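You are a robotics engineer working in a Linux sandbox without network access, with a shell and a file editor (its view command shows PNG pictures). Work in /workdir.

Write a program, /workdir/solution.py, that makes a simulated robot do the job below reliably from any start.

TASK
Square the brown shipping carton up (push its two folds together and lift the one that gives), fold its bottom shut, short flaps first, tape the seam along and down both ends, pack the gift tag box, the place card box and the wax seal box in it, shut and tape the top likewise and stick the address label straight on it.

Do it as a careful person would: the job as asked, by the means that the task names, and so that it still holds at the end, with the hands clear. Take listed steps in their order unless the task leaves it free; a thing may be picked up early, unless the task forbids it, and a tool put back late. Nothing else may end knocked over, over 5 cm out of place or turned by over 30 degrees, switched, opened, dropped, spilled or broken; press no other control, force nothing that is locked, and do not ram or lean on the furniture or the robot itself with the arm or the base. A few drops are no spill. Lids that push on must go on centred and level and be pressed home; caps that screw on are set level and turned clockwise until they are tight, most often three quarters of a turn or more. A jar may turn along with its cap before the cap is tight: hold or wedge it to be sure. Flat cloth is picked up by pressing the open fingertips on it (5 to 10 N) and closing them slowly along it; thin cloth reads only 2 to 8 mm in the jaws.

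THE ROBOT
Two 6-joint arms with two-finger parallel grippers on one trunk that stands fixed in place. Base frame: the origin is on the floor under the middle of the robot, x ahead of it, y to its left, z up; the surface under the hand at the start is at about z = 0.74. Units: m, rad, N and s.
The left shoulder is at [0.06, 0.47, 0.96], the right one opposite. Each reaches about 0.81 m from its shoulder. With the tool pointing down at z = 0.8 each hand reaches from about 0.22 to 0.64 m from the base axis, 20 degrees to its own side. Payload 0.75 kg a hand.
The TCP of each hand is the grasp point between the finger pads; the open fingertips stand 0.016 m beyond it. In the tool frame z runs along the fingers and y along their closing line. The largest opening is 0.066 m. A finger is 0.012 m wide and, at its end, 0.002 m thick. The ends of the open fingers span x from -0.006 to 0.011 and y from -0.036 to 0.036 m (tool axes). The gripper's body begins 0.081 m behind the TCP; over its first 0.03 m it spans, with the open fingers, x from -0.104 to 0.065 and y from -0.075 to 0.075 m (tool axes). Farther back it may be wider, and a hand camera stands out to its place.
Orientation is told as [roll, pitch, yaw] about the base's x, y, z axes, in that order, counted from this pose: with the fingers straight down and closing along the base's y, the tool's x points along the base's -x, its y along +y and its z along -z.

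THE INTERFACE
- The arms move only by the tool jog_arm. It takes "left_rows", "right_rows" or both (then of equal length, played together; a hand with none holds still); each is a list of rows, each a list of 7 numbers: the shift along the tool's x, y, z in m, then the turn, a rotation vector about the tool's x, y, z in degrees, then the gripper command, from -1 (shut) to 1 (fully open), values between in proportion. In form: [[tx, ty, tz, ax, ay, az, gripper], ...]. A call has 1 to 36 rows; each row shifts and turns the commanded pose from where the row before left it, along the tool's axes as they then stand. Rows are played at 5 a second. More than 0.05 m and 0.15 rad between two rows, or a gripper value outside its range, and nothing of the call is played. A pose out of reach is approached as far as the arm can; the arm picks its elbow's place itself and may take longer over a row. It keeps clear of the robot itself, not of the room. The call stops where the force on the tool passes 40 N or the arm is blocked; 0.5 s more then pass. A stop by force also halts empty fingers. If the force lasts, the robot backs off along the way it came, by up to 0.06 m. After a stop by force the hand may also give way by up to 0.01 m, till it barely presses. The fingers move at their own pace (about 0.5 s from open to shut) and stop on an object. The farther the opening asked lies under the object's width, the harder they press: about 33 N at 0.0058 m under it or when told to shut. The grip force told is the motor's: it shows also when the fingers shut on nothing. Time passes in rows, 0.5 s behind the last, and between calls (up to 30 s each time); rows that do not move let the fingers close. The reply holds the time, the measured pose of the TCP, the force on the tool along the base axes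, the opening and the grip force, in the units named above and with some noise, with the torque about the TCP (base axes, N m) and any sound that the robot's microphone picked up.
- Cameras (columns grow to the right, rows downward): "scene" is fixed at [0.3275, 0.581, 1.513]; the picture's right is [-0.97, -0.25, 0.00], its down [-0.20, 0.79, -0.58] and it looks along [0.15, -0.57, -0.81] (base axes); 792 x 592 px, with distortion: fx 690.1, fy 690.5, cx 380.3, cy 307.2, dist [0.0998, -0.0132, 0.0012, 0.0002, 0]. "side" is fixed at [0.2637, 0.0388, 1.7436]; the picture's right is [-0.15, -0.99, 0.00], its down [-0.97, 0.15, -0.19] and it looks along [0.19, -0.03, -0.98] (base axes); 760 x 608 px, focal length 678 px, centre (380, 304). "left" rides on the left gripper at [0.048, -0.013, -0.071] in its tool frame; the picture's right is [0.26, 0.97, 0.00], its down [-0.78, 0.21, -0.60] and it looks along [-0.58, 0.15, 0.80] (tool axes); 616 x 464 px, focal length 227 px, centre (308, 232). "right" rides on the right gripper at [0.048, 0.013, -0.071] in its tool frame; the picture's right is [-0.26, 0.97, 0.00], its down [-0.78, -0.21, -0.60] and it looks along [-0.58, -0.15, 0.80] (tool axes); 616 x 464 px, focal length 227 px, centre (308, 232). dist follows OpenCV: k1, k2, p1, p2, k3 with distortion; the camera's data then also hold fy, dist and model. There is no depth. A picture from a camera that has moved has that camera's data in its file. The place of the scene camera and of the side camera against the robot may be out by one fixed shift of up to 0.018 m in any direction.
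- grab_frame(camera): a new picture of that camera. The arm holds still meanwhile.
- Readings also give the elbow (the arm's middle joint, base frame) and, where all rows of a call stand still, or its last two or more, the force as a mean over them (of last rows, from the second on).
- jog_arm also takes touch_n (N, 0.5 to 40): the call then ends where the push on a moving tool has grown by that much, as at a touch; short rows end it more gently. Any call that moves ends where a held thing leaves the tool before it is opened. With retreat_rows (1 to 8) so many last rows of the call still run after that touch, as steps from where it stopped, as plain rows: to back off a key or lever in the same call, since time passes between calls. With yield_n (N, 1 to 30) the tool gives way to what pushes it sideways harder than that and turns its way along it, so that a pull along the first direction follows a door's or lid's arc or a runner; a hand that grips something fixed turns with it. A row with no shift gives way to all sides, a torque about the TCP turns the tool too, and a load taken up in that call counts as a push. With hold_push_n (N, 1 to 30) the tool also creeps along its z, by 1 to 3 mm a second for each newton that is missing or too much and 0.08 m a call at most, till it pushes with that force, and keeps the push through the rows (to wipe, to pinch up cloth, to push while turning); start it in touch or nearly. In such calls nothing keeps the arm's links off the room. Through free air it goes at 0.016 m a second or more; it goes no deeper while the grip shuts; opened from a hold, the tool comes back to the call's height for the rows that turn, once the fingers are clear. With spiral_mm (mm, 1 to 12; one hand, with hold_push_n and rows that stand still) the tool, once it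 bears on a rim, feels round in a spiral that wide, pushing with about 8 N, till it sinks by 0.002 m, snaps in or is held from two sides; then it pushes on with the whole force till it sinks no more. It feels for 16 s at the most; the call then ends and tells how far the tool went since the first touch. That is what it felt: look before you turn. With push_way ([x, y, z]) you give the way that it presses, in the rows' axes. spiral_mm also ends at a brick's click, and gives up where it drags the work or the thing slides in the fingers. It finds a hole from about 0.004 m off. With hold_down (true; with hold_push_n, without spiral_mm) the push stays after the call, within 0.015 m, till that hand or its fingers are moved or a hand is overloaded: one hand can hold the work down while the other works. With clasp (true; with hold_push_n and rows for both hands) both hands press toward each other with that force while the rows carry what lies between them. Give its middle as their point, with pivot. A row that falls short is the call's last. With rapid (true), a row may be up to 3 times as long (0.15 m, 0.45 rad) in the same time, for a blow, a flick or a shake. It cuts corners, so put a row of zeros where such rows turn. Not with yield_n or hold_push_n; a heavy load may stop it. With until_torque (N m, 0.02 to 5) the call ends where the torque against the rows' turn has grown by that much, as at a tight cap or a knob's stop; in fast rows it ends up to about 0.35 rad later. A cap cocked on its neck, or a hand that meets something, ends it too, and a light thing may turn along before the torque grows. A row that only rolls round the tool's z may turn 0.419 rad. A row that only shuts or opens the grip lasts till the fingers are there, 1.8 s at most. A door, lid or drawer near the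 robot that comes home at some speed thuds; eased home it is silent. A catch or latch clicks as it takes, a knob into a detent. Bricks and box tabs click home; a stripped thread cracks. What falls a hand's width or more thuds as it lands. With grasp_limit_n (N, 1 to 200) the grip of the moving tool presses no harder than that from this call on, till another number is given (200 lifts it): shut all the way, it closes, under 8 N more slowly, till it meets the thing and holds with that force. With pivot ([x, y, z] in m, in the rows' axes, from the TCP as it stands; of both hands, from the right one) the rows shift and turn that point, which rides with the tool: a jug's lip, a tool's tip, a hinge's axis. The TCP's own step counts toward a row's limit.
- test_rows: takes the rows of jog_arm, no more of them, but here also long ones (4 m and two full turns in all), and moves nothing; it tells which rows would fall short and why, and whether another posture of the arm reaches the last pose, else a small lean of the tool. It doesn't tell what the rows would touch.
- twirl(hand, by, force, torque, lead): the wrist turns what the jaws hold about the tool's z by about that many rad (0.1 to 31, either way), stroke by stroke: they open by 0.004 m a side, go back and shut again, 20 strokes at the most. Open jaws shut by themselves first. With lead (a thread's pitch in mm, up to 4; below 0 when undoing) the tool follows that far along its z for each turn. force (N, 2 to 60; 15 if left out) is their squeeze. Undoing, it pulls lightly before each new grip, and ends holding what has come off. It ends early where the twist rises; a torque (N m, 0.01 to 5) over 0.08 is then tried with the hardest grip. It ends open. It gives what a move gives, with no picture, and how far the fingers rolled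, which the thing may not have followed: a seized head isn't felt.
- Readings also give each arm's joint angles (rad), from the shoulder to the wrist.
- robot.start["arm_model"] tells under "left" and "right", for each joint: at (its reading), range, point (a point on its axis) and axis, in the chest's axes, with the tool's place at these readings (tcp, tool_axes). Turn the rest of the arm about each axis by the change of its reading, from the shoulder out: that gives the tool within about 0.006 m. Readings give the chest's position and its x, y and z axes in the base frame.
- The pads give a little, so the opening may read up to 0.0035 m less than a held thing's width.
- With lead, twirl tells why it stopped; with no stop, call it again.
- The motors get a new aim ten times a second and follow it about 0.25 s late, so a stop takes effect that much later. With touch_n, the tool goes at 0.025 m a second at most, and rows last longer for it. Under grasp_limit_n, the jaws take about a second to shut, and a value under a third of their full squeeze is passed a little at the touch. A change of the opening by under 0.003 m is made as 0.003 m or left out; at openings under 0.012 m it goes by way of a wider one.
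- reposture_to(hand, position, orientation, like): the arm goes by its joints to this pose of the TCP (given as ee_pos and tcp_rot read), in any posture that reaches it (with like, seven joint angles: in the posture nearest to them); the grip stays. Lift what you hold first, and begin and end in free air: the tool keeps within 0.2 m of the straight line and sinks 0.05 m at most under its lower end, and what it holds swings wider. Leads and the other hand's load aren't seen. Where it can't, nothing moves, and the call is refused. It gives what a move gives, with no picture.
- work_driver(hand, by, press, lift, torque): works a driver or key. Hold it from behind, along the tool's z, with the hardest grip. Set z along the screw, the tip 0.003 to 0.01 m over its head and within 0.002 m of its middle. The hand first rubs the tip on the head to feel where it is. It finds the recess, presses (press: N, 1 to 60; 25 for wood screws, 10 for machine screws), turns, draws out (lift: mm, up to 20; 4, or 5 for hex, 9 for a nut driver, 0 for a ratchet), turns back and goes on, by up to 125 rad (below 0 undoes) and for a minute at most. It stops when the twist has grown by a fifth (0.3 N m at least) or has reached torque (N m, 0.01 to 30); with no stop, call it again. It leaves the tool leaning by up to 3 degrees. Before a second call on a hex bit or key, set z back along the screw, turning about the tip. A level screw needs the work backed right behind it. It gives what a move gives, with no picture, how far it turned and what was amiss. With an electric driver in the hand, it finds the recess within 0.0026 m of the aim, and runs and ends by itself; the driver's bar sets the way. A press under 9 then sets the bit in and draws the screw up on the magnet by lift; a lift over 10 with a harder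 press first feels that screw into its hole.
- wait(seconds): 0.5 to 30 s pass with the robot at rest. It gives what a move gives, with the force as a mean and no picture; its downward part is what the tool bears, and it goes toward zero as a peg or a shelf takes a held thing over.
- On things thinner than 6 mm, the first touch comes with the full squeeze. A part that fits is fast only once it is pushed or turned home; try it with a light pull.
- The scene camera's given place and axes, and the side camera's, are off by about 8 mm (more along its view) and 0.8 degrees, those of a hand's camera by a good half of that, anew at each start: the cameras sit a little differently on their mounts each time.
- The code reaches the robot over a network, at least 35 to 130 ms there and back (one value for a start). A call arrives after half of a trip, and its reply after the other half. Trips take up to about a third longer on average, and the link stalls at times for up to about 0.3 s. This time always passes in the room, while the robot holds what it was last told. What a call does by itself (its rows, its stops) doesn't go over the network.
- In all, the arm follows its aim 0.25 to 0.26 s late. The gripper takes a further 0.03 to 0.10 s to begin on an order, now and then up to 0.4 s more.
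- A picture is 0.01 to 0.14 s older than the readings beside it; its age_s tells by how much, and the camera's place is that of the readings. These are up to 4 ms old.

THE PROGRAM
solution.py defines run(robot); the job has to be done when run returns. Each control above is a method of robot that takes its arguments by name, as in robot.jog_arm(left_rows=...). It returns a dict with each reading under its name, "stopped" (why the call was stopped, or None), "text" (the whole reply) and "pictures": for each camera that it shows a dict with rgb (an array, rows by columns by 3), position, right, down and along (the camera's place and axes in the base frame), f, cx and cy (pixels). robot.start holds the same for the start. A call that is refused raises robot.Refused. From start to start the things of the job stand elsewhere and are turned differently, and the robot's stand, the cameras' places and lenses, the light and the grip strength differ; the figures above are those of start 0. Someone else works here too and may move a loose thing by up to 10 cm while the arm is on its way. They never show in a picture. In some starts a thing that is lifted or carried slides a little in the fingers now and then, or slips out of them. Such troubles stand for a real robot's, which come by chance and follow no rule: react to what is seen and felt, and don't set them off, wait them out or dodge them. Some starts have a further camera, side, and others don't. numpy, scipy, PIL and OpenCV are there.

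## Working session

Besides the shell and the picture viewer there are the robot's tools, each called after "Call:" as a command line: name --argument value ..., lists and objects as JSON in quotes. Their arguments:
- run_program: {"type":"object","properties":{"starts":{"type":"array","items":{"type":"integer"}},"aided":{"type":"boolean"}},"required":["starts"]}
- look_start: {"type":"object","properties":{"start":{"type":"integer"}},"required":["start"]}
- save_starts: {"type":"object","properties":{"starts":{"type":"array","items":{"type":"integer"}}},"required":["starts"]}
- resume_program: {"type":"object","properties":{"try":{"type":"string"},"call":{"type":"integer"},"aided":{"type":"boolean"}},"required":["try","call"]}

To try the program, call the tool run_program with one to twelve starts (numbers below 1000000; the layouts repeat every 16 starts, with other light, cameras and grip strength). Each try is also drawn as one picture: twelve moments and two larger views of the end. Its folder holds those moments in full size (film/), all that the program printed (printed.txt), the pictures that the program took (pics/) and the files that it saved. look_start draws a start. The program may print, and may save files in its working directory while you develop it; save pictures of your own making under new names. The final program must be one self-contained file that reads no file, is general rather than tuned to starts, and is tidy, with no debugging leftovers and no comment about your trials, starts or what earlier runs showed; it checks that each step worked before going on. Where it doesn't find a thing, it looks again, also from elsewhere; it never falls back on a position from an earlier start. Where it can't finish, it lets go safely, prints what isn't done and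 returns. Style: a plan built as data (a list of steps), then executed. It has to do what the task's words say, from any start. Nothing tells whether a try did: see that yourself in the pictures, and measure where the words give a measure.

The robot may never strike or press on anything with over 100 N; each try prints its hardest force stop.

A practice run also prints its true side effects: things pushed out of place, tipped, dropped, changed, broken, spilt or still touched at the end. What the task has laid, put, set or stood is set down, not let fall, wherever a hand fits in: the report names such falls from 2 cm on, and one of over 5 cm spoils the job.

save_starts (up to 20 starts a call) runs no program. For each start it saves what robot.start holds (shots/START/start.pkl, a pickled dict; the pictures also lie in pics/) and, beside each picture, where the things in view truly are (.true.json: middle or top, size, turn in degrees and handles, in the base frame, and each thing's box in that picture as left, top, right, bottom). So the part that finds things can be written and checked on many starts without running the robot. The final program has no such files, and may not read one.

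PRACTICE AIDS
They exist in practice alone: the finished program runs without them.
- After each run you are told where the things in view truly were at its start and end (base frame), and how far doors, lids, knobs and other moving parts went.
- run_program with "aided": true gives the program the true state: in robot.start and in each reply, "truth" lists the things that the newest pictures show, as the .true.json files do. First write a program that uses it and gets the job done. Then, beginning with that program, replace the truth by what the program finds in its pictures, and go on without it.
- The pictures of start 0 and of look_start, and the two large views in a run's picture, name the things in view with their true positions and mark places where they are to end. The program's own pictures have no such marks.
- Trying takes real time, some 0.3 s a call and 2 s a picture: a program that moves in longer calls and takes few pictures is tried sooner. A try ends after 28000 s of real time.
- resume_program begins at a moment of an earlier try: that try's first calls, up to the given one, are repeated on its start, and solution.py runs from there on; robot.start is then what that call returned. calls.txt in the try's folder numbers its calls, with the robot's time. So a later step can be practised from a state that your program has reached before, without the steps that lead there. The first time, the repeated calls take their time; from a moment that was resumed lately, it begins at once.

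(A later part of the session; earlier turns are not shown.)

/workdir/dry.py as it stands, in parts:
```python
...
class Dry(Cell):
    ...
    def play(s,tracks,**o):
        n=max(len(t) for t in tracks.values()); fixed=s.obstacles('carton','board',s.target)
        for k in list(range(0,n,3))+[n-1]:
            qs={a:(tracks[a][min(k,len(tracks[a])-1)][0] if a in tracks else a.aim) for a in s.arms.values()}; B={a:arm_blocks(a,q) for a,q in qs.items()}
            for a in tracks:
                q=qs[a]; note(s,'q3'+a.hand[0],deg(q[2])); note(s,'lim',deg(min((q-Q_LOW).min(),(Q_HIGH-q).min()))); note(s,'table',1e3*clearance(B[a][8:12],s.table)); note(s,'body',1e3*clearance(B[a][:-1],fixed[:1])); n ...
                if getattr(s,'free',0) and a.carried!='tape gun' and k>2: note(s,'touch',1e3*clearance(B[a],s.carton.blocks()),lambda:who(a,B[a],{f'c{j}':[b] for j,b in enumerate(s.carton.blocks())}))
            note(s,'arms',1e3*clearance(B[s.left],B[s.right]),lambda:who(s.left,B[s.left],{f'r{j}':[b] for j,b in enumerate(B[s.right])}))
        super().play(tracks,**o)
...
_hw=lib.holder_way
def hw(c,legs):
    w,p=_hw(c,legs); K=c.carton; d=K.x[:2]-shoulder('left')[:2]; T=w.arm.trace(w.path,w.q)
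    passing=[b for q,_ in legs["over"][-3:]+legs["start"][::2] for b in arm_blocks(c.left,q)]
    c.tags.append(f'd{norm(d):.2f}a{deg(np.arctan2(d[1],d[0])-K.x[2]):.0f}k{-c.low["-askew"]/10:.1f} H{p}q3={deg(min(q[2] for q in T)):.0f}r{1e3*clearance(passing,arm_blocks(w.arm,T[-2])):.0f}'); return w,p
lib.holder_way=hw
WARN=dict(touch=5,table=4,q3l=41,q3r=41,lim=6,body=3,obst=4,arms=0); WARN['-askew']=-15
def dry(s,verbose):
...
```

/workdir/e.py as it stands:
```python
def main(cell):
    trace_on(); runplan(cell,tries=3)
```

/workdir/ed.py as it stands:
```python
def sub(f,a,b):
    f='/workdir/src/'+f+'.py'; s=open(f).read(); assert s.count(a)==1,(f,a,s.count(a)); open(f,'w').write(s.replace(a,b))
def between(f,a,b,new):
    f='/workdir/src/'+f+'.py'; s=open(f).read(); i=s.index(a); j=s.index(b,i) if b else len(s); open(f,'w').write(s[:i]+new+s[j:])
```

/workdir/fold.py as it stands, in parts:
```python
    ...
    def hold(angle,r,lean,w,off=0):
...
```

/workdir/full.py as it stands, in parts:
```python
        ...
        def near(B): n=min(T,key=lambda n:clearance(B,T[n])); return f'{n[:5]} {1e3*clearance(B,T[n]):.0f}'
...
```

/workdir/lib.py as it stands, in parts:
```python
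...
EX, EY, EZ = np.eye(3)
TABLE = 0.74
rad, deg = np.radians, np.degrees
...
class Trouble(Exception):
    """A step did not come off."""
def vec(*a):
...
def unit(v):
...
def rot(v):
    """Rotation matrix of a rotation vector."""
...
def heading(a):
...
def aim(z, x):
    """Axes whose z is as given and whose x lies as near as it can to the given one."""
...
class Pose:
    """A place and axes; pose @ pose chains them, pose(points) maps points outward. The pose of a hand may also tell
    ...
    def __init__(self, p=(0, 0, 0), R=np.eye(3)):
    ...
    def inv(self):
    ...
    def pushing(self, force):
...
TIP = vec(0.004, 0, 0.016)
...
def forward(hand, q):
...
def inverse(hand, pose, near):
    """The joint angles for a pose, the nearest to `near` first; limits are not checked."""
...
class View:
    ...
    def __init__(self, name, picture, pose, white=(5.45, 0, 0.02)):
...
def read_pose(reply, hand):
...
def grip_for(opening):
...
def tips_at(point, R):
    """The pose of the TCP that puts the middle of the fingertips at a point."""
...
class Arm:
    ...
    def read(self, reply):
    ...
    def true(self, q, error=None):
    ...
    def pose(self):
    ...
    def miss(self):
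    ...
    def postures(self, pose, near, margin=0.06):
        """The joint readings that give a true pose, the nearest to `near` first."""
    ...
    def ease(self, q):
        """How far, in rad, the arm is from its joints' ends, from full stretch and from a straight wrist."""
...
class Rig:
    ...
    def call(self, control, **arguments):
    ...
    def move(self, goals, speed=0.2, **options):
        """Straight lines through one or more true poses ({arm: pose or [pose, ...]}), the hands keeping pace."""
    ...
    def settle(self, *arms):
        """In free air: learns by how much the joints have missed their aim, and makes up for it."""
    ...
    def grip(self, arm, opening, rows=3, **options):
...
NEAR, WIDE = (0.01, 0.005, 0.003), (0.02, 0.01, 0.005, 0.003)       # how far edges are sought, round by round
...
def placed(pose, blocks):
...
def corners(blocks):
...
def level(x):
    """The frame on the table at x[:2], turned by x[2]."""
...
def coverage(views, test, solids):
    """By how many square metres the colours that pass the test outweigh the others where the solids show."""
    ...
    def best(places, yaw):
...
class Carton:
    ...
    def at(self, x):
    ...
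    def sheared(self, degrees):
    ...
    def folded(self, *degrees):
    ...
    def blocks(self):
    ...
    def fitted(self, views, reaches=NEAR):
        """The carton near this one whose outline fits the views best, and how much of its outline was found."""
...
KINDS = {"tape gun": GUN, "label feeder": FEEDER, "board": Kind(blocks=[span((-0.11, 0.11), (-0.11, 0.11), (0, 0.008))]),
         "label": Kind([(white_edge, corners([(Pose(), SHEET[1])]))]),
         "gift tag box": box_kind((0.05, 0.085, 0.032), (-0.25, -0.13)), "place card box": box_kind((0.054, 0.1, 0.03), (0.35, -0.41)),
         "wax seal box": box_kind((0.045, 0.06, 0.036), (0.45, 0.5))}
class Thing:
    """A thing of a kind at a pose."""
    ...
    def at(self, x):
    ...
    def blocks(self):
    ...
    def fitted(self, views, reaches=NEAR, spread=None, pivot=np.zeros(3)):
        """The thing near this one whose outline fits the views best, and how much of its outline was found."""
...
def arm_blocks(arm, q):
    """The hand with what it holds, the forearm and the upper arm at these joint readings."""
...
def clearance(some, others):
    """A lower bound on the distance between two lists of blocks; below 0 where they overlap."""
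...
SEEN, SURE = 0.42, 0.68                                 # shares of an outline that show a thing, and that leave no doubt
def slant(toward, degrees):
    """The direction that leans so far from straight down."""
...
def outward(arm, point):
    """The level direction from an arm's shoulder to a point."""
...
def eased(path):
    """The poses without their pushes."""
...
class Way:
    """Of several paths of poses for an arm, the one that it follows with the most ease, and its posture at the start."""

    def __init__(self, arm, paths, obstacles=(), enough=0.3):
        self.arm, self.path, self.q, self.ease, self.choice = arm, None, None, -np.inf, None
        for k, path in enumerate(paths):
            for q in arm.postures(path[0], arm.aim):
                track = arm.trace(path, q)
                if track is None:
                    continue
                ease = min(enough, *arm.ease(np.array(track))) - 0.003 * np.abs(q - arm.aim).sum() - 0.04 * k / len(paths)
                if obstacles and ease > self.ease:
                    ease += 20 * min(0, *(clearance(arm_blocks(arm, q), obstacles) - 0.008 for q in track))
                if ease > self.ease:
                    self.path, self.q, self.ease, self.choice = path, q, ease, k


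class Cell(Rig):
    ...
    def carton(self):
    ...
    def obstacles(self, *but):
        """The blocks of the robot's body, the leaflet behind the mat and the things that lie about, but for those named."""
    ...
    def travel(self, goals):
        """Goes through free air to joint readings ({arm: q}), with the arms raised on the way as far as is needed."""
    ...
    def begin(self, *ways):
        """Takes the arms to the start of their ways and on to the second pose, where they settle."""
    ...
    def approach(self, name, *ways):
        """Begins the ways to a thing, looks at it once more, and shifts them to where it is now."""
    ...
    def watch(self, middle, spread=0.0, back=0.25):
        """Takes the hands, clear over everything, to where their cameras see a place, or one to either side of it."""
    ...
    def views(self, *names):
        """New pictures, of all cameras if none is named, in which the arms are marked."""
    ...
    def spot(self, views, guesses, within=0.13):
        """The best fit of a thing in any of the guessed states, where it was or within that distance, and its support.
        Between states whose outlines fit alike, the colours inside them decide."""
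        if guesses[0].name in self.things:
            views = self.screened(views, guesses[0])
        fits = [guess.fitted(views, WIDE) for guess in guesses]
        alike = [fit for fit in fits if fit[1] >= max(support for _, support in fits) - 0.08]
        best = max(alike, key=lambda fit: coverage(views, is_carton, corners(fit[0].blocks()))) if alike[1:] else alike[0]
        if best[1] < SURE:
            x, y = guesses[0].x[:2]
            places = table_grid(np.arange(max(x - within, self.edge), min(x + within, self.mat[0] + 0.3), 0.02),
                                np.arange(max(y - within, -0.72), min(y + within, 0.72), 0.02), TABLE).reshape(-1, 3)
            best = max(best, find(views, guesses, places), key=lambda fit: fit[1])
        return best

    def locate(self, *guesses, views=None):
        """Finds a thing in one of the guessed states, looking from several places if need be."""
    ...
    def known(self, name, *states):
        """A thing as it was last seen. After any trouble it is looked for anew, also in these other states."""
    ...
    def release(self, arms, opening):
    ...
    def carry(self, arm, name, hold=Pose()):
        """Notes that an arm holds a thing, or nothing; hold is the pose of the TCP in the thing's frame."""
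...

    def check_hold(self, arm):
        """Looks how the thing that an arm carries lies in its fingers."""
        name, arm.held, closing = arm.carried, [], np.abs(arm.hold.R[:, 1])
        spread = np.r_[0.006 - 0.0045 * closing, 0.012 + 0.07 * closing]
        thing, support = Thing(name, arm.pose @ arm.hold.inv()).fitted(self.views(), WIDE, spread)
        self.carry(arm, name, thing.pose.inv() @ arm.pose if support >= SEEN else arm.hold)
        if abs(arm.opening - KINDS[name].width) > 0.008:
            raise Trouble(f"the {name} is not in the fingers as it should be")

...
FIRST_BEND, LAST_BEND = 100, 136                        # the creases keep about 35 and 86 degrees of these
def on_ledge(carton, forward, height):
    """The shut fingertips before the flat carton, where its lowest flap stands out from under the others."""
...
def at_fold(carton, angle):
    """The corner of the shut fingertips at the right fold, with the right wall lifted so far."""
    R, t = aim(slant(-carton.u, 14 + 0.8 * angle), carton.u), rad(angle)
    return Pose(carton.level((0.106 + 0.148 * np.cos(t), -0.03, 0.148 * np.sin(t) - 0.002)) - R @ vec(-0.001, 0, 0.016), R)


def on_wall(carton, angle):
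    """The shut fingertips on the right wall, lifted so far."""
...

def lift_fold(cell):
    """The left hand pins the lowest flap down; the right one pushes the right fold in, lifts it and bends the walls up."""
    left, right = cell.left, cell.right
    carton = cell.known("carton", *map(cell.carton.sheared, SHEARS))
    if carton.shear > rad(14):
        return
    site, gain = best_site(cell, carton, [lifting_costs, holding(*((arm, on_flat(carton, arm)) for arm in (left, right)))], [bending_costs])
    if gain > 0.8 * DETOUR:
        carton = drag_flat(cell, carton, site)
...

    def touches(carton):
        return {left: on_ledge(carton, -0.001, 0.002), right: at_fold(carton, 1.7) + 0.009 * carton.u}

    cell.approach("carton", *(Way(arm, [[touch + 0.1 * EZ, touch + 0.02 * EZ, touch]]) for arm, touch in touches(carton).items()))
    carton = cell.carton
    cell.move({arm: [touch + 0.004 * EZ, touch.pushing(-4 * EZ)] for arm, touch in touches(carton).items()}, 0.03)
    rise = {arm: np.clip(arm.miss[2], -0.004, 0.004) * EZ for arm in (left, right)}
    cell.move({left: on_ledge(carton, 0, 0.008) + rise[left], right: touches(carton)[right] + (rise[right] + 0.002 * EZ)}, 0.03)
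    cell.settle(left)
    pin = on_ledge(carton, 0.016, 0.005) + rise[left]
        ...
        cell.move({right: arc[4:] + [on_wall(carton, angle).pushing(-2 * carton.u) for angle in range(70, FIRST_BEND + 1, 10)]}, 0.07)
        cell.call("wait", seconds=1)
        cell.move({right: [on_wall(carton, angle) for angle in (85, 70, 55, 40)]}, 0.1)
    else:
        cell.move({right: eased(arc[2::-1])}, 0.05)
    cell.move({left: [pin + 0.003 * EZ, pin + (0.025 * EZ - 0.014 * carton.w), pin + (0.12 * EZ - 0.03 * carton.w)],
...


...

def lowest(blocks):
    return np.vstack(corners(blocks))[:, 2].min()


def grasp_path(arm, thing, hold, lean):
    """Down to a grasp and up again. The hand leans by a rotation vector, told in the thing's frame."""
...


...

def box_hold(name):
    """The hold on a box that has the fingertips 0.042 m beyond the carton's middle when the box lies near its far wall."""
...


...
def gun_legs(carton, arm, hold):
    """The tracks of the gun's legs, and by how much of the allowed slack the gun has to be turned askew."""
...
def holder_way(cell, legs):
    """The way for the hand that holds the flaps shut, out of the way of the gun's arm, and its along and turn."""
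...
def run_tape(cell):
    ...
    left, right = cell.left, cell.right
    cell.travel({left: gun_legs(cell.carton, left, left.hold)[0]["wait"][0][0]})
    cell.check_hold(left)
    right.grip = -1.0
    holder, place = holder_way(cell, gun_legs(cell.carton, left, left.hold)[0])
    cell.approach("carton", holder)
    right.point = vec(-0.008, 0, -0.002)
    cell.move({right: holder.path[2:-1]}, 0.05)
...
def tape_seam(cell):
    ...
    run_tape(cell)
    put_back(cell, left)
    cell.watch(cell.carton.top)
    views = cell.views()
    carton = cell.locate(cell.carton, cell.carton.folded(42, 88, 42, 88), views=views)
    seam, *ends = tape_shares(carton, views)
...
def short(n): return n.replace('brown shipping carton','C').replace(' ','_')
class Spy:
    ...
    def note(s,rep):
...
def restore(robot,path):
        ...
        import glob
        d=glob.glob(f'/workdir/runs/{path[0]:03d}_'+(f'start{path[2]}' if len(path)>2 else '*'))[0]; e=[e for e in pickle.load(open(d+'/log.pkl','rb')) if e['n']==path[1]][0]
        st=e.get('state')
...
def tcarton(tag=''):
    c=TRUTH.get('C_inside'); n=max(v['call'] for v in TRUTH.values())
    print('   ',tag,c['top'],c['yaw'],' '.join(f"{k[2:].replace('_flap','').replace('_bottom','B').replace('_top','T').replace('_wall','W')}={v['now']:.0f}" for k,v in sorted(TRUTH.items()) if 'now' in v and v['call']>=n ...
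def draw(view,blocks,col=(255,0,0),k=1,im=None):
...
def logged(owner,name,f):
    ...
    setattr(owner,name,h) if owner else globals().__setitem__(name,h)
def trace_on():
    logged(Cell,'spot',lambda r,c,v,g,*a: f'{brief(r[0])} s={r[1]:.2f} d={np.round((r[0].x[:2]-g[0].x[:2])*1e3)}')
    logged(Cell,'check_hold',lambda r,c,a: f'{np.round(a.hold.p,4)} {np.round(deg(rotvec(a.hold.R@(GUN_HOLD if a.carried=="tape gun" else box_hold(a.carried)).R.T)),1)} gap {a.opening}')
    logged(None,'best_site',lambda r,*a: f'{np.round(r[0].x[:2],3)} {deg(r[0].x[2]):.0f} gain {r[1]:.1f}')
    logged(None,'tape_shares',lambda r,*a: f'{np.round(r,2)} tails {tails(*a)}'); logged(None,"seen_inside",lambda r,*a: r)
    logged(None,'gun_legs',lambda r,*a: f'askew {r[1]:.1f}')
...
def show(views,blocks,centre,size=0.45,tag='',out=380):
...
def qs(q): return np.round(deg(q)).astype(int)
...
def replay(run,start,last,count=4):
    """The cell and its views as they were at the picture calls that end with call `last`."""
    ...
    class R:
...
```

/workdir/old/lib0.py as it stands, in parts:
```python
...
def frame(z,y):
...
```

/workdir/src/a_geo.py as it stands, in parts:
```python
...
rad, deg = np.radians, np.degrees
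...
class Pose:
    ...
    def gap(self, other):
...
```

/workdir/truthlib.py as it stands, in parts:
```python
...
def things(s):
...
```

```bash
cd /workdir && python3 lg.py 81 25 87 97 | cut -c1-200; cat > /tmp/a.py <<'E'
import sys; sys.path.insert(0,'/workdir')
from lib import *
L=pickle.load(open('runs/081_start25/log.pkl','rb'))
for e in L:
    if e['n'] in (58,62,63,64,65,86,90,91,92,93,96,97,98,131,136,137):
        T={short(t['name']):t for t in e['rep'].get('truth',[])}
        print(e['n'],T.get('C',{}).get('centre'),T.get('C',{}).get('yaw'),' '.join(f"{k[2:].replace('_flap','').replace('_bottom','B').replace('_top','T').replace('_wall','W')}={v['now']:.0f}" for k,v in sorted(T.items()) if 'now' in v))
for n in (67,95):
    c=replay(81,25,n); V=c.views(); show(V,[],c.carton.level.p-0.03*c.carton.w+0.05*c.carton.u,0.42,out=420)
E
python3 /tmp/a.py
```

```text
87 jog_ 98.5 l [ 0.362 -0.035  0.74 ] e[ 0 -1 -2] r[0 0 0] q[ 74  63  55 -48  65  15] F[-4 10  8] g0.0 | r [ 0.503 -0.256  0.742] e[ 0 -1  0] r[0 0 0] q[ 19  44  84  18  55 -92] F[-4 -2 10] g0.0 
88 jog_ 99.2 l [ 0.363 -0.034  0.743] e[ 0 -1 -4] r[0 0 0] q[ 74  63  55 -48  65  14] F[  5 -16  -7] g0.0 | r [ 0.501 -0.256  0.742] e[-2 -1 -1] r[0 0 0] q[ 19  44  84  18  55 -92] F[ 9  3 -5] g0.0 
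89 jog_ 100.0 l [ 0.362 -0.031  0.746] e[-1  3 -1] r[0 0 0] q[ 74  62  56 -47  66  14] F[  5 -17  -8] g0.0 
90 jog_ 101.8 l [ 0.38  -0.03   0.744] e[1 0 0] r[0 0 0] q[ 72  63  55 -47  65  13] F[-3  5 10] g0.0 
91 jog_ 105.7 r [ 0.495 -0.225  0.806] e[-4  1 -4] r[0 0 0] q[  14   40   86   43   65 -110] F[10  0 -7] g0.0 
96 jog_ 110.7 r [ 0.469 -0.069  0.876] e[-5  6 -1] r[0 0 1] q[  26   42   79   68   67 -112] F[-9 -5  3] g0.0 
97 wait 112.3 l [ 0.385 -0.028  0.744] e[6 3 0] r[0 0 1] q[ 71  63  55 -48  65  13] F[-2  1  9] g0.0 | r [ 0.47  -0.069  0.876] e[-4  6 -1] r[0 0 1] q[  26   42   79   68   67 -112] F[-9 -5  2] g0.0 
58 [0.48, 0.002, 0.742] -84.0 backB=0 backT=0 backW=178 frontB=0 leftB=0 leftW=2 rightB=0 rightT=-0 rightW=2
62 [0.482, 0.001, 0.742] -84.0 backB=0 backT=0 backW=178 frontB=-0 leftB=0 leftW=2 rightB=0 rightT=-0 rightW=2
63 [0.485, 0.008, 0.742] -81.0 backB=0 backT=0 backW=178 frontB=-0 leftB=1 leftW=2 rightB=0 rightT=0 rightW=2
64 [0.485, 0.008, 0.742] -81.0 backB=0 backT=0 backW=178 frontB=-0 leftB=1 leftW=2 rightB=0 rightT=0 rightW=2
65 [0.485, 0.008, 0.742] -81.0 backB=0 backT=0 backW=178 frontB=-0 leftB=1 leftW=2 rightB=0 rightT=0 rightW=2
86 [0.483, 0.009, 0.742] -80.0 backB=0 backT=0 backW=178 frontB=-0 leftB=0 leftW=2 rightB=0 rightT=0 rightW=2
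90 [0.488, 0.009, 0.742] -81.0 backB=0 backT=0 backW=178 frontB=-0 leftB=0 leftW=2 rightB=0 rightT=0 rightW=2
91 [0.49, 0.017, 0.742] -78.0 backB=0 backT=0 backW=154 frontB=-0 leftB=0 leftW=26 rightB=0 rightT=0 rightW=26
92 [0.49, 0.017, 0.742] -78.0 backB=0 backT=0 backW=154 frontB=-0 leftB=0 leftW=26 rightB=0 rightT=0 rightW=26
93 [0.49, 0.017, 0.742] -78.0 backB=0 backT=0 backW=154 frontB=-0 leftB=0 leftW=26 rightB=0 rightT=0 rightW=26
96 [0.49, 0.017, 0.742] -78.0 backB=0 backT=0 backW=178 frontB=-0 frontT=0 leftB=0 leftW=2 rightB=0 rightT=0 rightW=2
97 [0.49, 0.017, 0.742] -78.0 backB=0 backT=0 backW=178 frontB=-0 frontT=0 leftB=0 leftW=2 rightB=0 rightT=0 rightW=2
98 [0.49, 0.017, 0.742] -78.0 backB=0 backT=0 backW=178 frontB=-0 frontT=0 leftB=0 leftW=2 rightB=0 rightT=0 rightW=2
131 [0.482, 0.004, 0.742] -84.0 backB=0 backT=0 backW=178 frontB=0 leftB=0 leftW=2 rightB=0 rightT=0 rightW=2
136 [0.485, 0.006, 0.742] -84.0 backB=0 backT=0 backW=150 frontB=0 leftB=0 leftW=30 rightB=0 rightT=0 rightW=30
137 [0.485, 0.006, 0.742] -84.0 backB=0 backT=0 backW=150 frontB=0 leftB=0 leftW=30 rightB=0 rightT=0 rightW=30
```

View /workdir/shots.png

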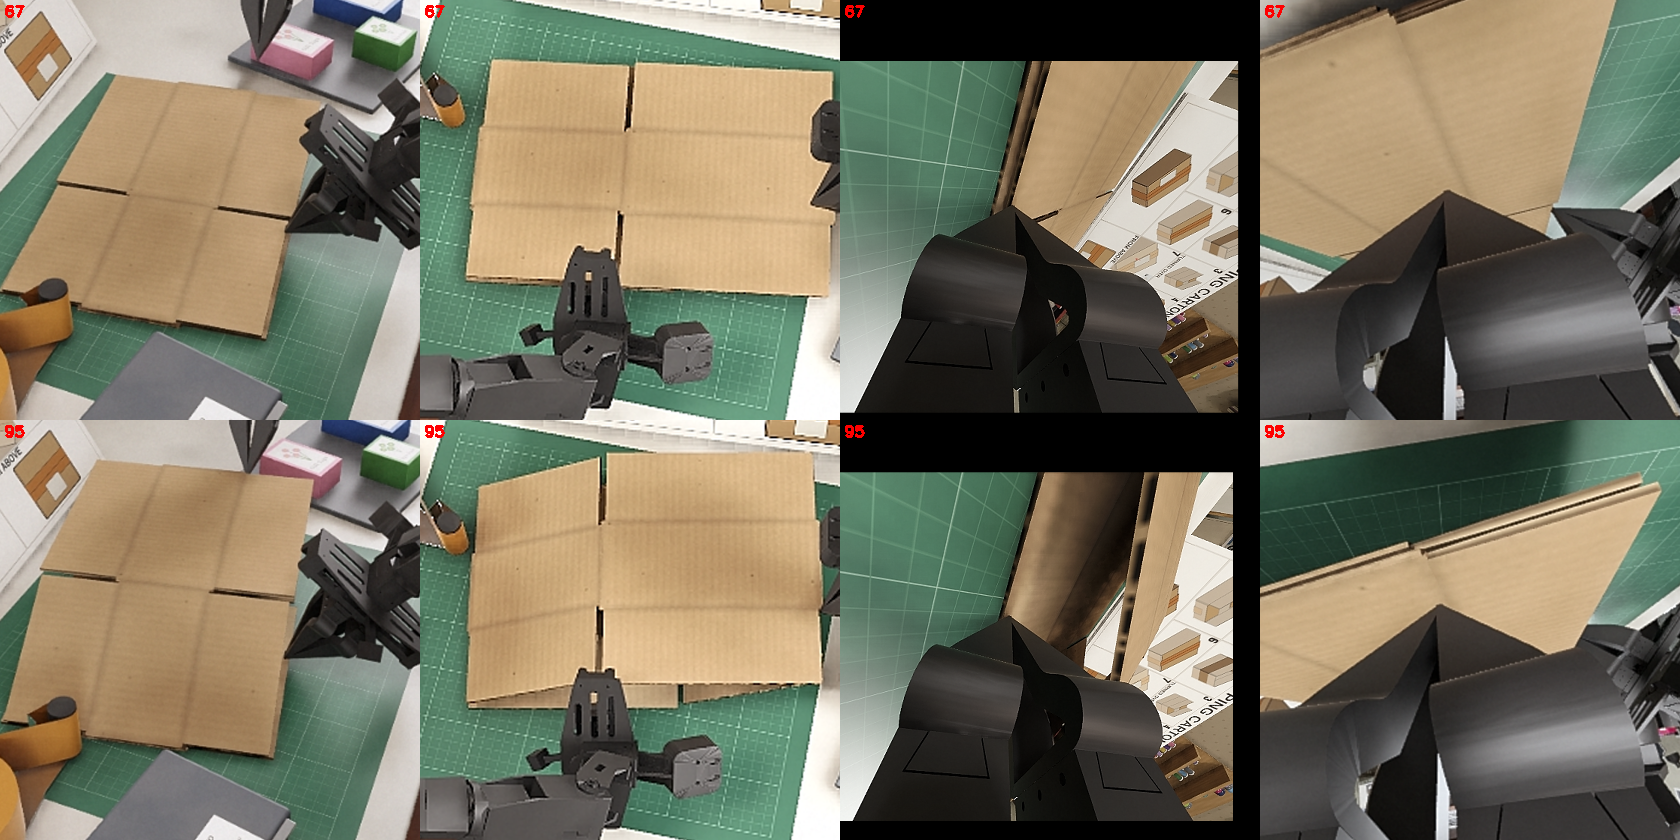

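```bash
cd /workdir && cat > /tmp/a.py <<'E'
import sys,glob; sys.path.insert(0,'/workdir')
from lib import *
for d in sorted(glob.glob('runs/0[678]*')):
    if not os.path.exists(d+'/log.pkl') or int(d[5:8])<68: continue
    L=pickle.load(open(d+'/log.pkl','rb'))
    def st(e,h):
        r=e['rep']; a=e['arms'][h]; q=inverse(h,read_pose(r,h),np.delete(r[h+'_joint angles'],2))[0]; P=forward(h,q+a['err'][:6])+a['err'][6:9]; G=forward(h,a['aim']+a['err'][:6])+a['err'][6:9]
        return P(TIP),G(TIP),q
    def T(e):
        T={short(t['name']):t for t in e['rep'].get('truth',[])}; c=T.get('C',{}); return np.r_[c.get('centre',[0,0])[:2],c.get('yaw',0)/1000],T.get('C_right_wall',T.get('C_left_wall',{})).get('now')
    for i,e in enumerate(L):
        if e['name']=='jog_arm' and e['hands']==['left'] and abs(e['arms']['left']['push'][2]+8)<0.01 and st(e,'left')[0][2]<0.76:
            z=[round((st(L[j],'left')[0][2]-TABLE)*1e3,1) for j in (i-3,i-2,i-1,i)]; P,G,q=st(e,'left')
            nx=[x for x in L[i+2:] if x['name']=='jog_arm'][0]
            print(d[5:],e['n'],'z',z,'miss',np.round((P-G)*1e3).astype(int),'q3',qs(q)[2],'pinmove',np.round((T(e)[0]-T(L[i-1])[0])*1e3),'liftmove',np.round((T(L[i+1])[0]-T(e)[0])*1e3),T(L[i+1])[1],T(nx)[1])
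E
python3 /tmp/a.py | sed 's/np.float64//g'
```

```text
069_start15 57 z [(1.5), (3.9), (7.9), (4.8)] miss [2 2 0] q3 70 pinmove [ 6.  1. -1.] liftmove [1. 6. 2.] 27.7 93.6
069_start3 57 z [(-0.2), (4.6), (5.4), (3.1)] miss [0 1 0] q3 88 pinmove [ 2. -1.  0.] liftmove [0. 1. 1.] 30.1 101.2
071_start1 57 z [(-0.1), (7.3), (5.6), (3.0)] miss [0 0 0] q3 107 pinmove [ 2. -1.  0.] liftmove [1. 3. 0.] 28.8 100.7
071_start15 57 z [(1.3), (6.0), (6.4), (4.8)] miss [1 0 0] q3 84 pinmove [ 5.  0. -1.] liftmove [2. 7. 3.] 28.1 93.3
071_start3 57 z [(-0.6), (2.4), (5.9), (2.9)] miss [1 0 1] q3 73 pinmove [ 2.  0. -1.] liftmove [1. 2. 1.] 29.6 101.4
073_start1 57 z [(0.6), (8.3), (6.7), (3.3)] miss [-1  0  0] q3 106 pinmove [ 1. -1.  0.] liftmove [1. 2. 1.] 28.7 100.9
073_start12 57 z [(1.3), (5.2), (6.6), (4.5)] miss [2 0 0] q3 83 pinmove [ 6.  1. -2.] liftmove [1. 3. 1.] 29.2 99.9
073_start15 42 z [(1.4), (3.7), (7.4), (4.5)] miss [2 1 0] q3 78 pinmove [ 6. -1. -1.] liftmove [1. 3. 1.] 29.9 100.9
073_start6 57 z [(2.5), (2.7), (10.9), (13.4)] miss [ 0 -6  8] q3 65 pinmove [0. 0. 0.] liftmove [0. 0. 0.] 2.0 2.0
073_start6 85 z [(2.7), (7.6), (7.2), (5.8)] miss [1 1 0] q3 61 pinmove [0. 0. 0.] liftmove [0. 0. 0.] 30.0 99.7
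073_start8 57 z [(-0.1), (1.9), (5.9), (3.4)] miss [3 0 0] q3 65 pinmove [ 8. -1. -2.] liftmove [3. 7. 2.] 2.0 2.0
073_start8 85 z [(0.1), (1.0), (5.9), (3.5)] miss [1 1 0] q3 66 pinmove [ 5.  0. -1.] liftmove [2. 3. 1.] 29.7 100.9
073_start9 57 z [(0.7), (7.7), (8.5), (3.9)] miss [1 0 0] q3 63 pinmove [ 4. -1.  0.] liftmove [2. 6. 2.] 29.2 99.4
081_start17 57 z [(1.7), (7.4), (10.0), (5.1)] miss [2 2 0] q3 106 pinmove [ 7.  0. -2.] liftmove [2. 3. 1.] 27.4 99.9
081_start20 57 z [(1.8), (8.3), (8.6), (4.8)] miss [0 1 0] q3 108 pinmove [ 4. -1. -1.] liftmove [1. 3. 1.] 29.4 101.0
081_start22 62 z [(2.7), (5.0), (8.5), (6.2)] miss [ 2 -1  0] q3 64 pinmove [ 9. -2. -2.] liftmove [2. 3. 1.] 30.2 99.8
081_start24 57 z [(-0.3), (2.7), (5.1), (3.4)] miss [3 1 1] q3 67 pinmove [ 6. -1. -2.] liftmove [2. 2. 1.] 29.5 99.8
081_start25 62 z [(0.4), (1.9), (7.1), (11.5)] miss [ 1 -5  8] q3 60 pinmove [ 2. -1.  0.] liftmove [3. 7. 3.] 2.0 2.0
081_start25 90 z [(0.5), (2.9), (5.6), (3.8)] miss [1 0 0] q3 55 pinmove [ 5.  0. -1.] liftmove [2. 8. 3.] 26.2 2.0
081_start25 135 z [(0.4), (5.3), (5.4), (4.0)] miss [0 0 1] q3 61 pinmove [ 2.  0. -1.] liftmove [1. 2. 1.] 29.9 101.0
081_start28 57 z [(0.9), (5.6), (6.1), (4.3)] miss [ 1 -1  0] q3 85 pinmove [4. 0. 0.] liftmove [2. 3. 1.] 29.7 101.2
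081_start30 42 z [(0.7), (5.3), (7.9), (3.9)] miss [1 1 0] q3 93 pinmove [ 4. -1. -1.] liftmove [1. 2. 1.] 29.4 100.7
081_start31 57 z [(2.0), (7.0), (7.6), (5.3)] miss [0 0 0] q3 84 pinmove [ 5. -1. -1.] liftmove [2. 3. 2.] 30.0 100.7
```

```bash
cd /workdir && cp -r src bak/src_081 && python3 - <<'E'
from ed import *
# spot: combined score
between('f_cell','        alike = [fit for fit','        if best[1] < SURE:','''        best = max(fits, key=lambda fit: fit[1] + 12 * coverage(views, is_carton, corners(fit[0].blocks()))) if fits[1:] else fits[0]
''')
# lift fold
sub('h_square','''    R, t = aim(slant(-carton.u, 14 + 0.8 * angle), carton.u), rad(angle)
    return Pose(carton.level((0.106 + 0.148 * np.cos(t), -0.03, 0.148 * np.sin(t) - 0.002)) - R @ vec(-0.001, 0, 0.016), R)''',
'''    R, t, radius = aim(slant(-carton.u, 14 + 0.8 * angle), carton.u), rad(angle), np.interp(angle, (20, 60), (0.148, 0.139))
    return Pose(carton.level((0.106 + radius * np.cos(t), -0.03, radius * np.sin(t) - 0.002)) - R @ vec(-0.001, 0, 0.016), R)''')
sub('h_square','def lift_fold(cell):','''def pin_ledge(cell, rise):
    """The left fingertips go in over the lowest flap and press on it; if they bear on top of the others, they try lower."""
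    arm, carton = cell.left, cell.carton
    for height in (0.0075, 0.006, 0.0045):
        cell.move({arm: on_ledge(carton, 0, height) + rise}, 0.03)
        cell.settle(arm)
        cell.move({arm: [on_ledge(carton, 0.016, height) + rise, (on_ledge(carton, 0.016, 0.005) + rise).pushing(1.5 * carton.w - 8 * EZ)]}, 0.02)
        if arm.miss[2] < 0.004:
            return arm.goal
        cell.move({arm: [on_ledge(carton, forward, 0.017) + rise for forward in (0.016, -0.002)]}, 0.03)
    raise Trouble("the fingertips do not get onto the lowest flap")


def lift_fold(cell):''')
between('h_square','    cell.move({left: on_ledge(carton, 0, 0.008)','        cell.call("wait", seconds=1)','''    cell.move({left: on_ledge(carton, 0, 0.006) + rise[left], right: touches(carton)[right] + (rise[right] + 0.002 * EZ)}, 0.03)
    pin = pin_ledge(cell, rise[left])

    def arc(carton, *angles):
        return [(at_fold(carton, angle) + rise[right]).pushing(-3 * carton.u) for angle in angles]

    cell.move({right: arc(carton, 2, 8, 18, 30)}, 0.04)
    lifted, support = cell.spot(cell.views(), [carton.sheared(28), carton], 0.03)
    if support >= SEEN and lifted.shear > rad(14):
        carton = lifted
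        cell.move({right: arc(carton, 36, 48, 60) + [on_wall(carton, angle).pushing(-2 * carton.u) for angle in range(70, FIRST_BEND + 1, 10)]}, 0.07)
''')
sub('h_square','eased(arc[2::-1])','eased(arc(carton, 18, 8, 2))')
# Way: keep posture
sub('f_cell','''    def __init__(self, arm, paths, obstacles=(), enough=0.3):''','''    def __init__(self, arm, paths, obstacles=(), enough=0.3, postures=2):''')
sub('f_cell','for q in arm.postures(path[0], arm.aim):','for q in arm.postures(path[0], arm.aim)[:postures]:')
# check_hold
between('f_cell','    def check_hold(self, arm):','        self.carry(arm, name, thing.pose.inv()','''    def show_gun(self):
        """Holds the gun up between the arms, with its side toward the right hand's camera."""
        ahead, side = unit(vec(1, -1, -0.5)), heading(rad(-135))
        gun = Pose((0.44, 0.12, TABLE + 0.375), np.column_stack([ahead, np.cross(side, ahead), side]))
        toward = unit(vec(0.35, 0.9, 0))
        eye = tips_at(gun.p - 0.16 * toward, aim(toward, EZ))
        self.travel({arm: arm.postures(pose, arm.aim)[0] for arm, pose in ((self.left, gun @ self.left.hold), (self.right, eye))})

    def check_hold(self, arm):
        """Looks how the thing that an arm carries lies in its fingers. The gun may also have pried them apart."""
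        name, closing, pried = arm.carried, np.abs(arm.hold.R[:, 1]), arm.carried == "tape gun"
        if pried:
            self.show_gun()
        arm.held, spread = [], np.r_[0.006 - 0.0045 * closing, 0.012 + 0.07 * closing + 0.1 * pried * EZ]
        thing, support = Thing(name, arm.pose @ arm.hold.inv()).fitted(self.views(*self.fixed, "right"), WIDE, spread, arm.hold.p)
''')
# take / put_back
between('j_pack','def grasp_path(','def box_hold(','''def rising_path(cell, arm, low, turn=0):
    """From a pose on the table to over the carton's height, drawing in toward the shoulder or so many degrees aside of it."""
    top, inward = np.vstack(corners(cell.carton.blocks()))[:, 2].max() + 0.04 - TABLE, rot(rad(turn) * EZ) @ -outward(arm, low.p)
    return [low] + [low + (height * EZ + 0.4 * (height - 0.04) * inward) for height in np.linspace(0.04, max(0.18, top), 6)]


def grasp_path(cell, arm, thing, hold, lean):
    """Down to a grasp and up again. The hand leans by a rotation vector, told in the thing's frame."""
    upright = thing.pose @ hold
    path = rising_path(cell, arm, tips_at(upright(TIP), rot(thing.pose.R @ lean) @ upright.R))
    return [path[3], path[1], path[0], path[-1]]


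def take(cell, arm, name, options, opening, force):
    """Grasps a thing by the best of these (hold, lean) and lifts it clear of the others."""
    thing, arm.grip = cell.known(name), grip_for(opening)
    way = Way(arm, [grasp_path(cell, arm, thing, *option) for option in options], cell.obstacles(name, "board"), 0.17)
    cell.approach(name, way)
    cell.move({arm: way.path[2] + 0.03 * EZ})
    cell.move({arm: way.path[2]}, 0.08)
    cell.grip(arm, 0, 6, grasp_limit_n=force)
    if abs(arm.opening - KINDS[name].width) > 0.008:
        cell.release([arm], opening)
        raise Trouble(f"the fingers have missed the {name}")
    arm.grasp = options[way.choice][0]
    arm.lifted = way.path[2] @ arm.grasp.inv()
    cell.carry(arm, name, arm.grasp)
    paths = [rising_path(cell, arm, way.path[2], turn)[1:] for turn in TURNS_ASIDE]
    cell.move({arm: Way(arm, paths, cell.obstacles("board"), 0.15, 1).path or paths[0]}, 0.12)


def put_back(cell, arm):
    """Sets what an arm carries down where it was taken, or a little aside if something else has come too near."""
    with suppress(Trouble):
        cell.check_hold(arm)
    name, paths = arm.carried, []
    shifts = [np.zeros(3)] + [0.013 * heading(a) for a in rad(np.arange(0, 360, 45))]
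    for shift, share in product(shifts, (1, 0.5, 0)):
        down = (arm.lifted @ arm.grasp.toward(arm.hold, share)) + shift
        down += (lowest(cell.things[name].blocks()) - lowest(placed(down, arm.held))) * EZ
        paths += [rising_path(cell, arm, down, turn)[::-1] for turn in TURNS_ASIDE]
    way = Way(arm, paths, cell.obstacles("board"), 0.15)
    cell.begin(way)
    cell.move({arm: way.path[2:-1]}, 0.12)
    cell.move({arm: way.path[-1].pushing(-10 * arm.load[0] * EZ)}, 0.05)
    laid, arm.push = arm.pose @ arm.hold.inv(), np.zeros(3)
    cell.things[name] = cell.things[name].at(np.r_[laid.p[:2], np.arctan2(laid.R[1, 0], laid.R[0, 0])])
    cell.release([arm], arm.opening + 0.022)
    cell.move({arm: way.path[-2:0:-1]}, 0.12)


''')
sub('j_pack','''

def lowest(blocks):''','''TURNS_ASIDE = (0, -45, 45, -80, 80)


def lowest(blocks):''')
sub('l_tape','''    cell.travel({left: gun_legs(cell.carton, left, left.hold)[0]["wait"][0][0]})
    cell.check_hold(left)
    right.grip = -1.0
    holder, place = holder_way(cell, gun_legs(cell.carton, left, left.hold)[0])
''','''    cell.check_hold(left)
    legs, right.grip = gun_legs(cell.carton, left, left.hold)[0], -1.0
    cell.travel({left: legs["wait"][0][0]})
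    holder, place = holder_way(cell, legs)
''')
sub('l_tape','cell.watch(cell.carton.top)\n    views = cell.views()\n    carton = cell.locate(cell.carton, cell.carton.folded(42','cell.watch(cell.carton.top, 0.12)\n    views = cell.views()\n    carton = cell.locate(cell.carton, cell.carton.folded(42')
E
sed -n 1,8p src/j_pack.py
python3 - <<'E'
import re
s=open('/workdir/dry.py').read()
s=s.replace("                if getattr(s,'free',0) and","                if a.carried=='tape gun' and not s.taping: note(s,'guncart',1e3*clearance(B[a],s.carton.blocks()))\n                if getattr(s,'free',0) and")
s=s.replace("WARN=dict(","Dry.taping=False\n_rt=lib.run_tape\ndef rt(c):\n    _rt(c); c.taping=False\nlib.run_tape=rt\nWARN=dict(guncart=5,")
s=s.replace("    w,p=_hw(c,legs); K","    c.taping=True; w,p=_hw(c,legs); K")
open('/workdir/dry.py','w').write(s)
E
./mk e.py && python3 - <<'E'
import sys; sys.path.insert(0,'/workdir')
from lib import *
c=restore(None,(81,172,28))
c.travel=lambda g:[print(a.hand,qs(q),[qs(x) for x in a.postures(a.true(q),q)],a.ease(q)) for a,q in g.items()]+[print(clearance(*(arm_blocks(a,q) for a,q in g.items())),[clearance(arm_blocks(a,q),c.obstacles()) for a,q in g.items()])]
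print(qs(c.left.aim),qs(c.right.aim)); c.show_gun()
E
```

```text
# ---------------------------------------------------------------- taking things and packing the boxes

FLOOR = TABLE + 0.0065                                  # of the upright carton
SLOTS = dict(zip(BOXES, ((0.056, 18), (-0.054, -18), (0.0, 0))))        # where along the carton, and how far the hand rolls
TURNS_ASIDE = (0, -45, 45, -80, 80)


def lowest(blocks):
[ 55 -40 115 -45  59 -74] [ 57 -12 106  -2  64  -4]
left [ 66  -1 111 -83  69   2] [array([ 66,  -1, 111, -83,  69,   2])] 0.9793866064302831
right [ 44   5 114 133  38  35] [array([ 44,   5, 114, 133,  38,  35]), array([  44,    5,  114,  -47,  -36, -145])] 0.6443329351194277
0.10057348473302674 [np.float64(0.08856658069040527), np.float64(0.09899999999999995)]
```

```bash
cd /workdir && python3 - <<'E'
from ed import *
sub('f_cell','''        toward = unit(vec(0.35, 0.9, 0))
        eye = tips_at(gun.p - 0.16 * toward, aim(toward, EZ))''','''        toward = slant(heading(rad(70)), 65)
        eye = tips_at(gun.p - 0.15 * toward, aim(toward, -EZ))''')
E
./mk e.py && python3 - <<'E'
import sys; sys.path.insert(0,'/workdir')
from lib import *
c=restore(None,(81,172,28))
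c.travel=lambda g:[print(a.hand,qs(q),[qs(x) for x in a.postures(a.true(q),q)],a.ease(q)) for a,q in g.items()]+[print(clearance(*(arm_blocks(a,q) for a,q in g.items())),[clearance(arm_blocks(a,q),c.obstacles()) for a,q in g.items()])]
c.show_gun()
E
OMP_NUM_THREADS=1 python3 dry.py 2>&1 | sed 's/ H([^)]*)q3=[0-9]*r[-0-9]*//g' | cut -c1-420
```

```text
left [ 66  -1 111 -83  69   2] [array([ 66,  -1, 111, -83,  69,   2])] 0.9793866064302831
right [ 46   7  79  35  39 -45] [array([ 46,   7,  79,  35,  39, -45]), array([  46,    7,   79, -145,  -37,  135])] 0.6497778334118253
0.09873099307513986 [np.float64(0.08856658069040527), np.float64(0.12031991890259913)]
#0 t=620 p=176 cpu=17 2:lift_fold(0.47,0.11,-95)+slide  | 4:roll_up(0.40,0.05,-75)  | 7:tape_seam(0.40,0.05,-75)+d0.54a24k0.7  | 9:roll_up(0.38,-0.02,-90)  | 14:fold_long_(0.42,0.08,-65)+slide  | 15:tape_seam(0.42,0.08,-65)+d0.53a18k0.6 
#1 t=703 p=192 cpu=19 2:lift_fold(0.51,0.14,-90)+slide  | 3:bend_squar(0.51,0.09,-90)+slide  | 4:roll_up(0.46,0.11,-90)  | 6:fold_long_(0.47,0.07,-75)+slide  | 7:tape_seam(0.47,0.07,-75)+d0.57a30k1.2  | 9:roll_up(0.47,-0.02,-65)  | 12:pack q3r=41[ approach:1732] | 13:fold_short(0.46,0.08,-95)+slide q3r=41[ approach:1389] | 14:fold_long_(0.47,0.04,-75)+slide  | 15:tape_seam(0.47,0.04,-75)+d0.59a28k1.3 
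#2 t=633 p=176 cpu=18 3:bend_squar(0.48,0.07,-85)+slide  | 4:roll_up(0.43,0.05,-75)  | 7:tape_seam(0.43,0.05,-75)+d0.55a26k1.0  | 9:roll_up(0.41,-0.03,-80)  | 14:fold_long_(0.43,0.07,-70)+slide  | 15:tape_seam(0.43,0.07,-70)+d0.54a22k0.6 
#3 t=624 p=176 cpu=17 2:lift_fold(0.48,0.08,-80)+slide  | 4:roll_up(0.40,0.05,-75)  | 7:tape_seam(0.40,0.05,-75)+d0.54a24k0.7  | 9:roll_up(0.38,-0.05,-85)  | 14:fold_long_(0.44,0.07,-70)+slide  | 15:tape_seam(0.44,0.07,-70)+d0.55a23k0.7 
#4 t=627 p=176 cpu=18 2:lift_fold(0.51,0.11,-95)+slide  | 4:roll_up(0.39,0.05,-75)  | 7:tape_seam(0.39,0.05,-75)+d0.53a24k0.7  | 9:roll_up(0.35,0.01,-90)  | 14:fold_long_(0.42,0.05,-70)+slide  | 15:tape_seam(0.42,0.05,-70)+d0.55a21k0.6 
#5 t=623 p=176 cpu=19 2:lift_fold(0.47,0.07,-105)+slide  | 4:roll_up(0.40,0.05,-75)  | 7:tape_seam(0.40,0.05,-75)+d0.54a24k0.8  | 9:roll_up(0.37,-0.03,-90)  | 14:fold_long_(0.43,0.07,-70)+slide  | 15:tape_seam(0.43,0.07,-70)+d0.54a22k0.6 
#6 t=624 p=176 cpu=19 2:lift_fold(0.47,-0.05,-100)+slide  | 4:roll_up(0.37,0.04,-75)  | 7:tape_seam(0.37,0.04,-75)+d0.53a21k0.7  | 9:roll_up(0.36,-0.03,-95)  | 14:fold_long_(0.43,0.01,-80)+slide  | 15:tape_seam(0.43,0.01,-80)+d0.59a28k1.1 guncart=4[ move:1669]
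#7 t=637 p=176 cpu=19 2:lift_fold(0.47,0.04,-105)+slide  | 4:roll_up(0.39,0.05,-75)  | 7:tape_seam(0.39,0.05,-75)+d0.53a23k0.7  | 9:roll_up(0.39,-0.02,-90)  | 14:fold_long_(0.43,0.08,-65)+slide  | 15:tape_seam(0.43,0.08,-65)+d0.54a19k0.6 
#8 t=631 p=176 cpu=20 2:lift_fold(0.47,-0.06,-95)+slide  | 4:roll_up(0.36,0.01,-95)  | 6:fold_long_(0.37,0.02,-80)+slide  | 7:tape_seam(0.37,0.02,-80)+d0.54a25k0.8  | 9:roll_up(0.36,-0.10,-55)  | 14:fold_long_(0.41,-0.02,-85)+slide  | 15:tape_seam(0.41,-0.02,-85)+d0.60a31k1.3 
#9 t=639 p=184 cpu=20 2:lift_fold(0.49,0.02,-85)+slide  | 3:bend_squar(0.47,-0.03,-90)+slide  | 4:roll_up(0.39,0.05,-75)  | 7:tape_seam(0.39,0.05,-75)+d0.53a23k0.7  | 9:roll_up(0.33,-0.03,-85)  | 14:fold_long_(0.42,-0.02,-85)+slide  | 15:tape_seam(0.42,-0.02,-85)+d0.60a31k1.4 
#10 t=628 p=176 cpu=19 2:lift_fold body=3[ move:1490] | 3:bend_squar(0.47,-0.00,-95)+slide  | 4:roll_up(0.39,0.05,-75)  | 7:tape_seam(0.39,0.05,-75)+d0.53a23k0.7  | 9:roll_up(0.39,-0.00,-75)  | 14:fold_long_(0.43,0.01,-80)+slide  | 15:tape_seam(0.43,0.01,-80)+d0.59a29k1.1 
#11 t=651 p=184 cpu=18 2:lift_fold(0.48,0.07,-90)+slide  | 3:bend_squar(0.48,-0.00,-90)+slide  | 4:roll_up(0.43,0.05,-75)  | 7:tape_seam(0.43,0.05,-75)+d0.55a26k1.0  | 9:roll_up(0.43,-0.03,-70)  | 14:fold_long_(0.43,0.05,-70)+slide  | 15:tape_seam(0.43,0.05,-70)+d0.55a21k0.7 
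#12 t=633 p=176 cpu=19 2:lift_fold(0.49,0.07,-85)+slide  | 4:roll_up(0.39,0.05,-75)  | 7:tape_seam(0.39,0.05,-75)+d0.53a23k0.7  | 9:roll_up(0.39,-0.02,-90)  | 14:fold_long_(0.43,0.08,-65)+slide  | 15:tape_seam(0.43,0.08,-65)+d0.54a18k0.6 
#13 t=618 p=176 cpu=18 2:lift_fold(0.48,-0.00,-105)+slide  | 4:roll_up(0.39,0.05,-75)  | 7:tape_seam(0.39,0.05,-75)+d0.53a23k0.7  | 9:roll_up(0.38,-0.00,-80)  | 14:fold_long_(0.43,0.02,-75)+slide  | 15:tape_seam(0.43,0.02,-75)+d0.58a25k1.2 
#14 t=624 p=176 cpu=19 3:bend_squar(0.47,-0.02,-95)+slide  | 4:roll_up(0.40,0.05,-75)  | 7:tape_seam(0.40,0.05,-75)+d0.54a24k0.8  | 9:roll_up(0.39,-0.07,-70)  | 14:fold_long_(0.43,-0.02,-85)+slide  | 15:tape_seam(0.43,-0.02,-85)+d0.61a32k1.6 -askew=-16[ gl:1990]
#15 t=643 p=184 cpu=19 2:lift_fold(0.51,0.05,-90)+slide  | 3:bend_squar(0.47,-0.02,-90)+slide  | 4:roll_up(0.40,0.05,-75)  | 7:tape_seam(0.40,0.05,-75)+d0.54a24k0.7  | 9:roll_up(0.40,-0.07,-70)  | 14:fold_long_(0.42,-0.02,-85)+slide  | 15:tape_seam(0.42,-0.02,-85)+d0.61a32k1.5 
```

```bash
cd /workdir && python3 - <<'E'
from ed import *
sub('z_dev',"def trace_on():\n","def trace_on():\n    g=Thing.fitted; last=[0]\n    def fit(*a,**k): r=g(*a,**k); last[0]=r[1]; (a[0].name=='label') and print(f'[{NCALL[0]}]   label',np.round((a[0].pose.inv()@r[0].pose).p*1e3),round(deg(a[0].pose.gap(r[0].pose)[1]),1),round(r[1],2)); return r\n    Thing.fitted=fit\n")
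sub('z_dev',"gap {a.opening}')\n    logged(None,'best_site'","gap {a.opening} s={last[0]:.2f}')\n    logged(None,'best_site'")
E
./mk e.py
```

```text
(no output)
```

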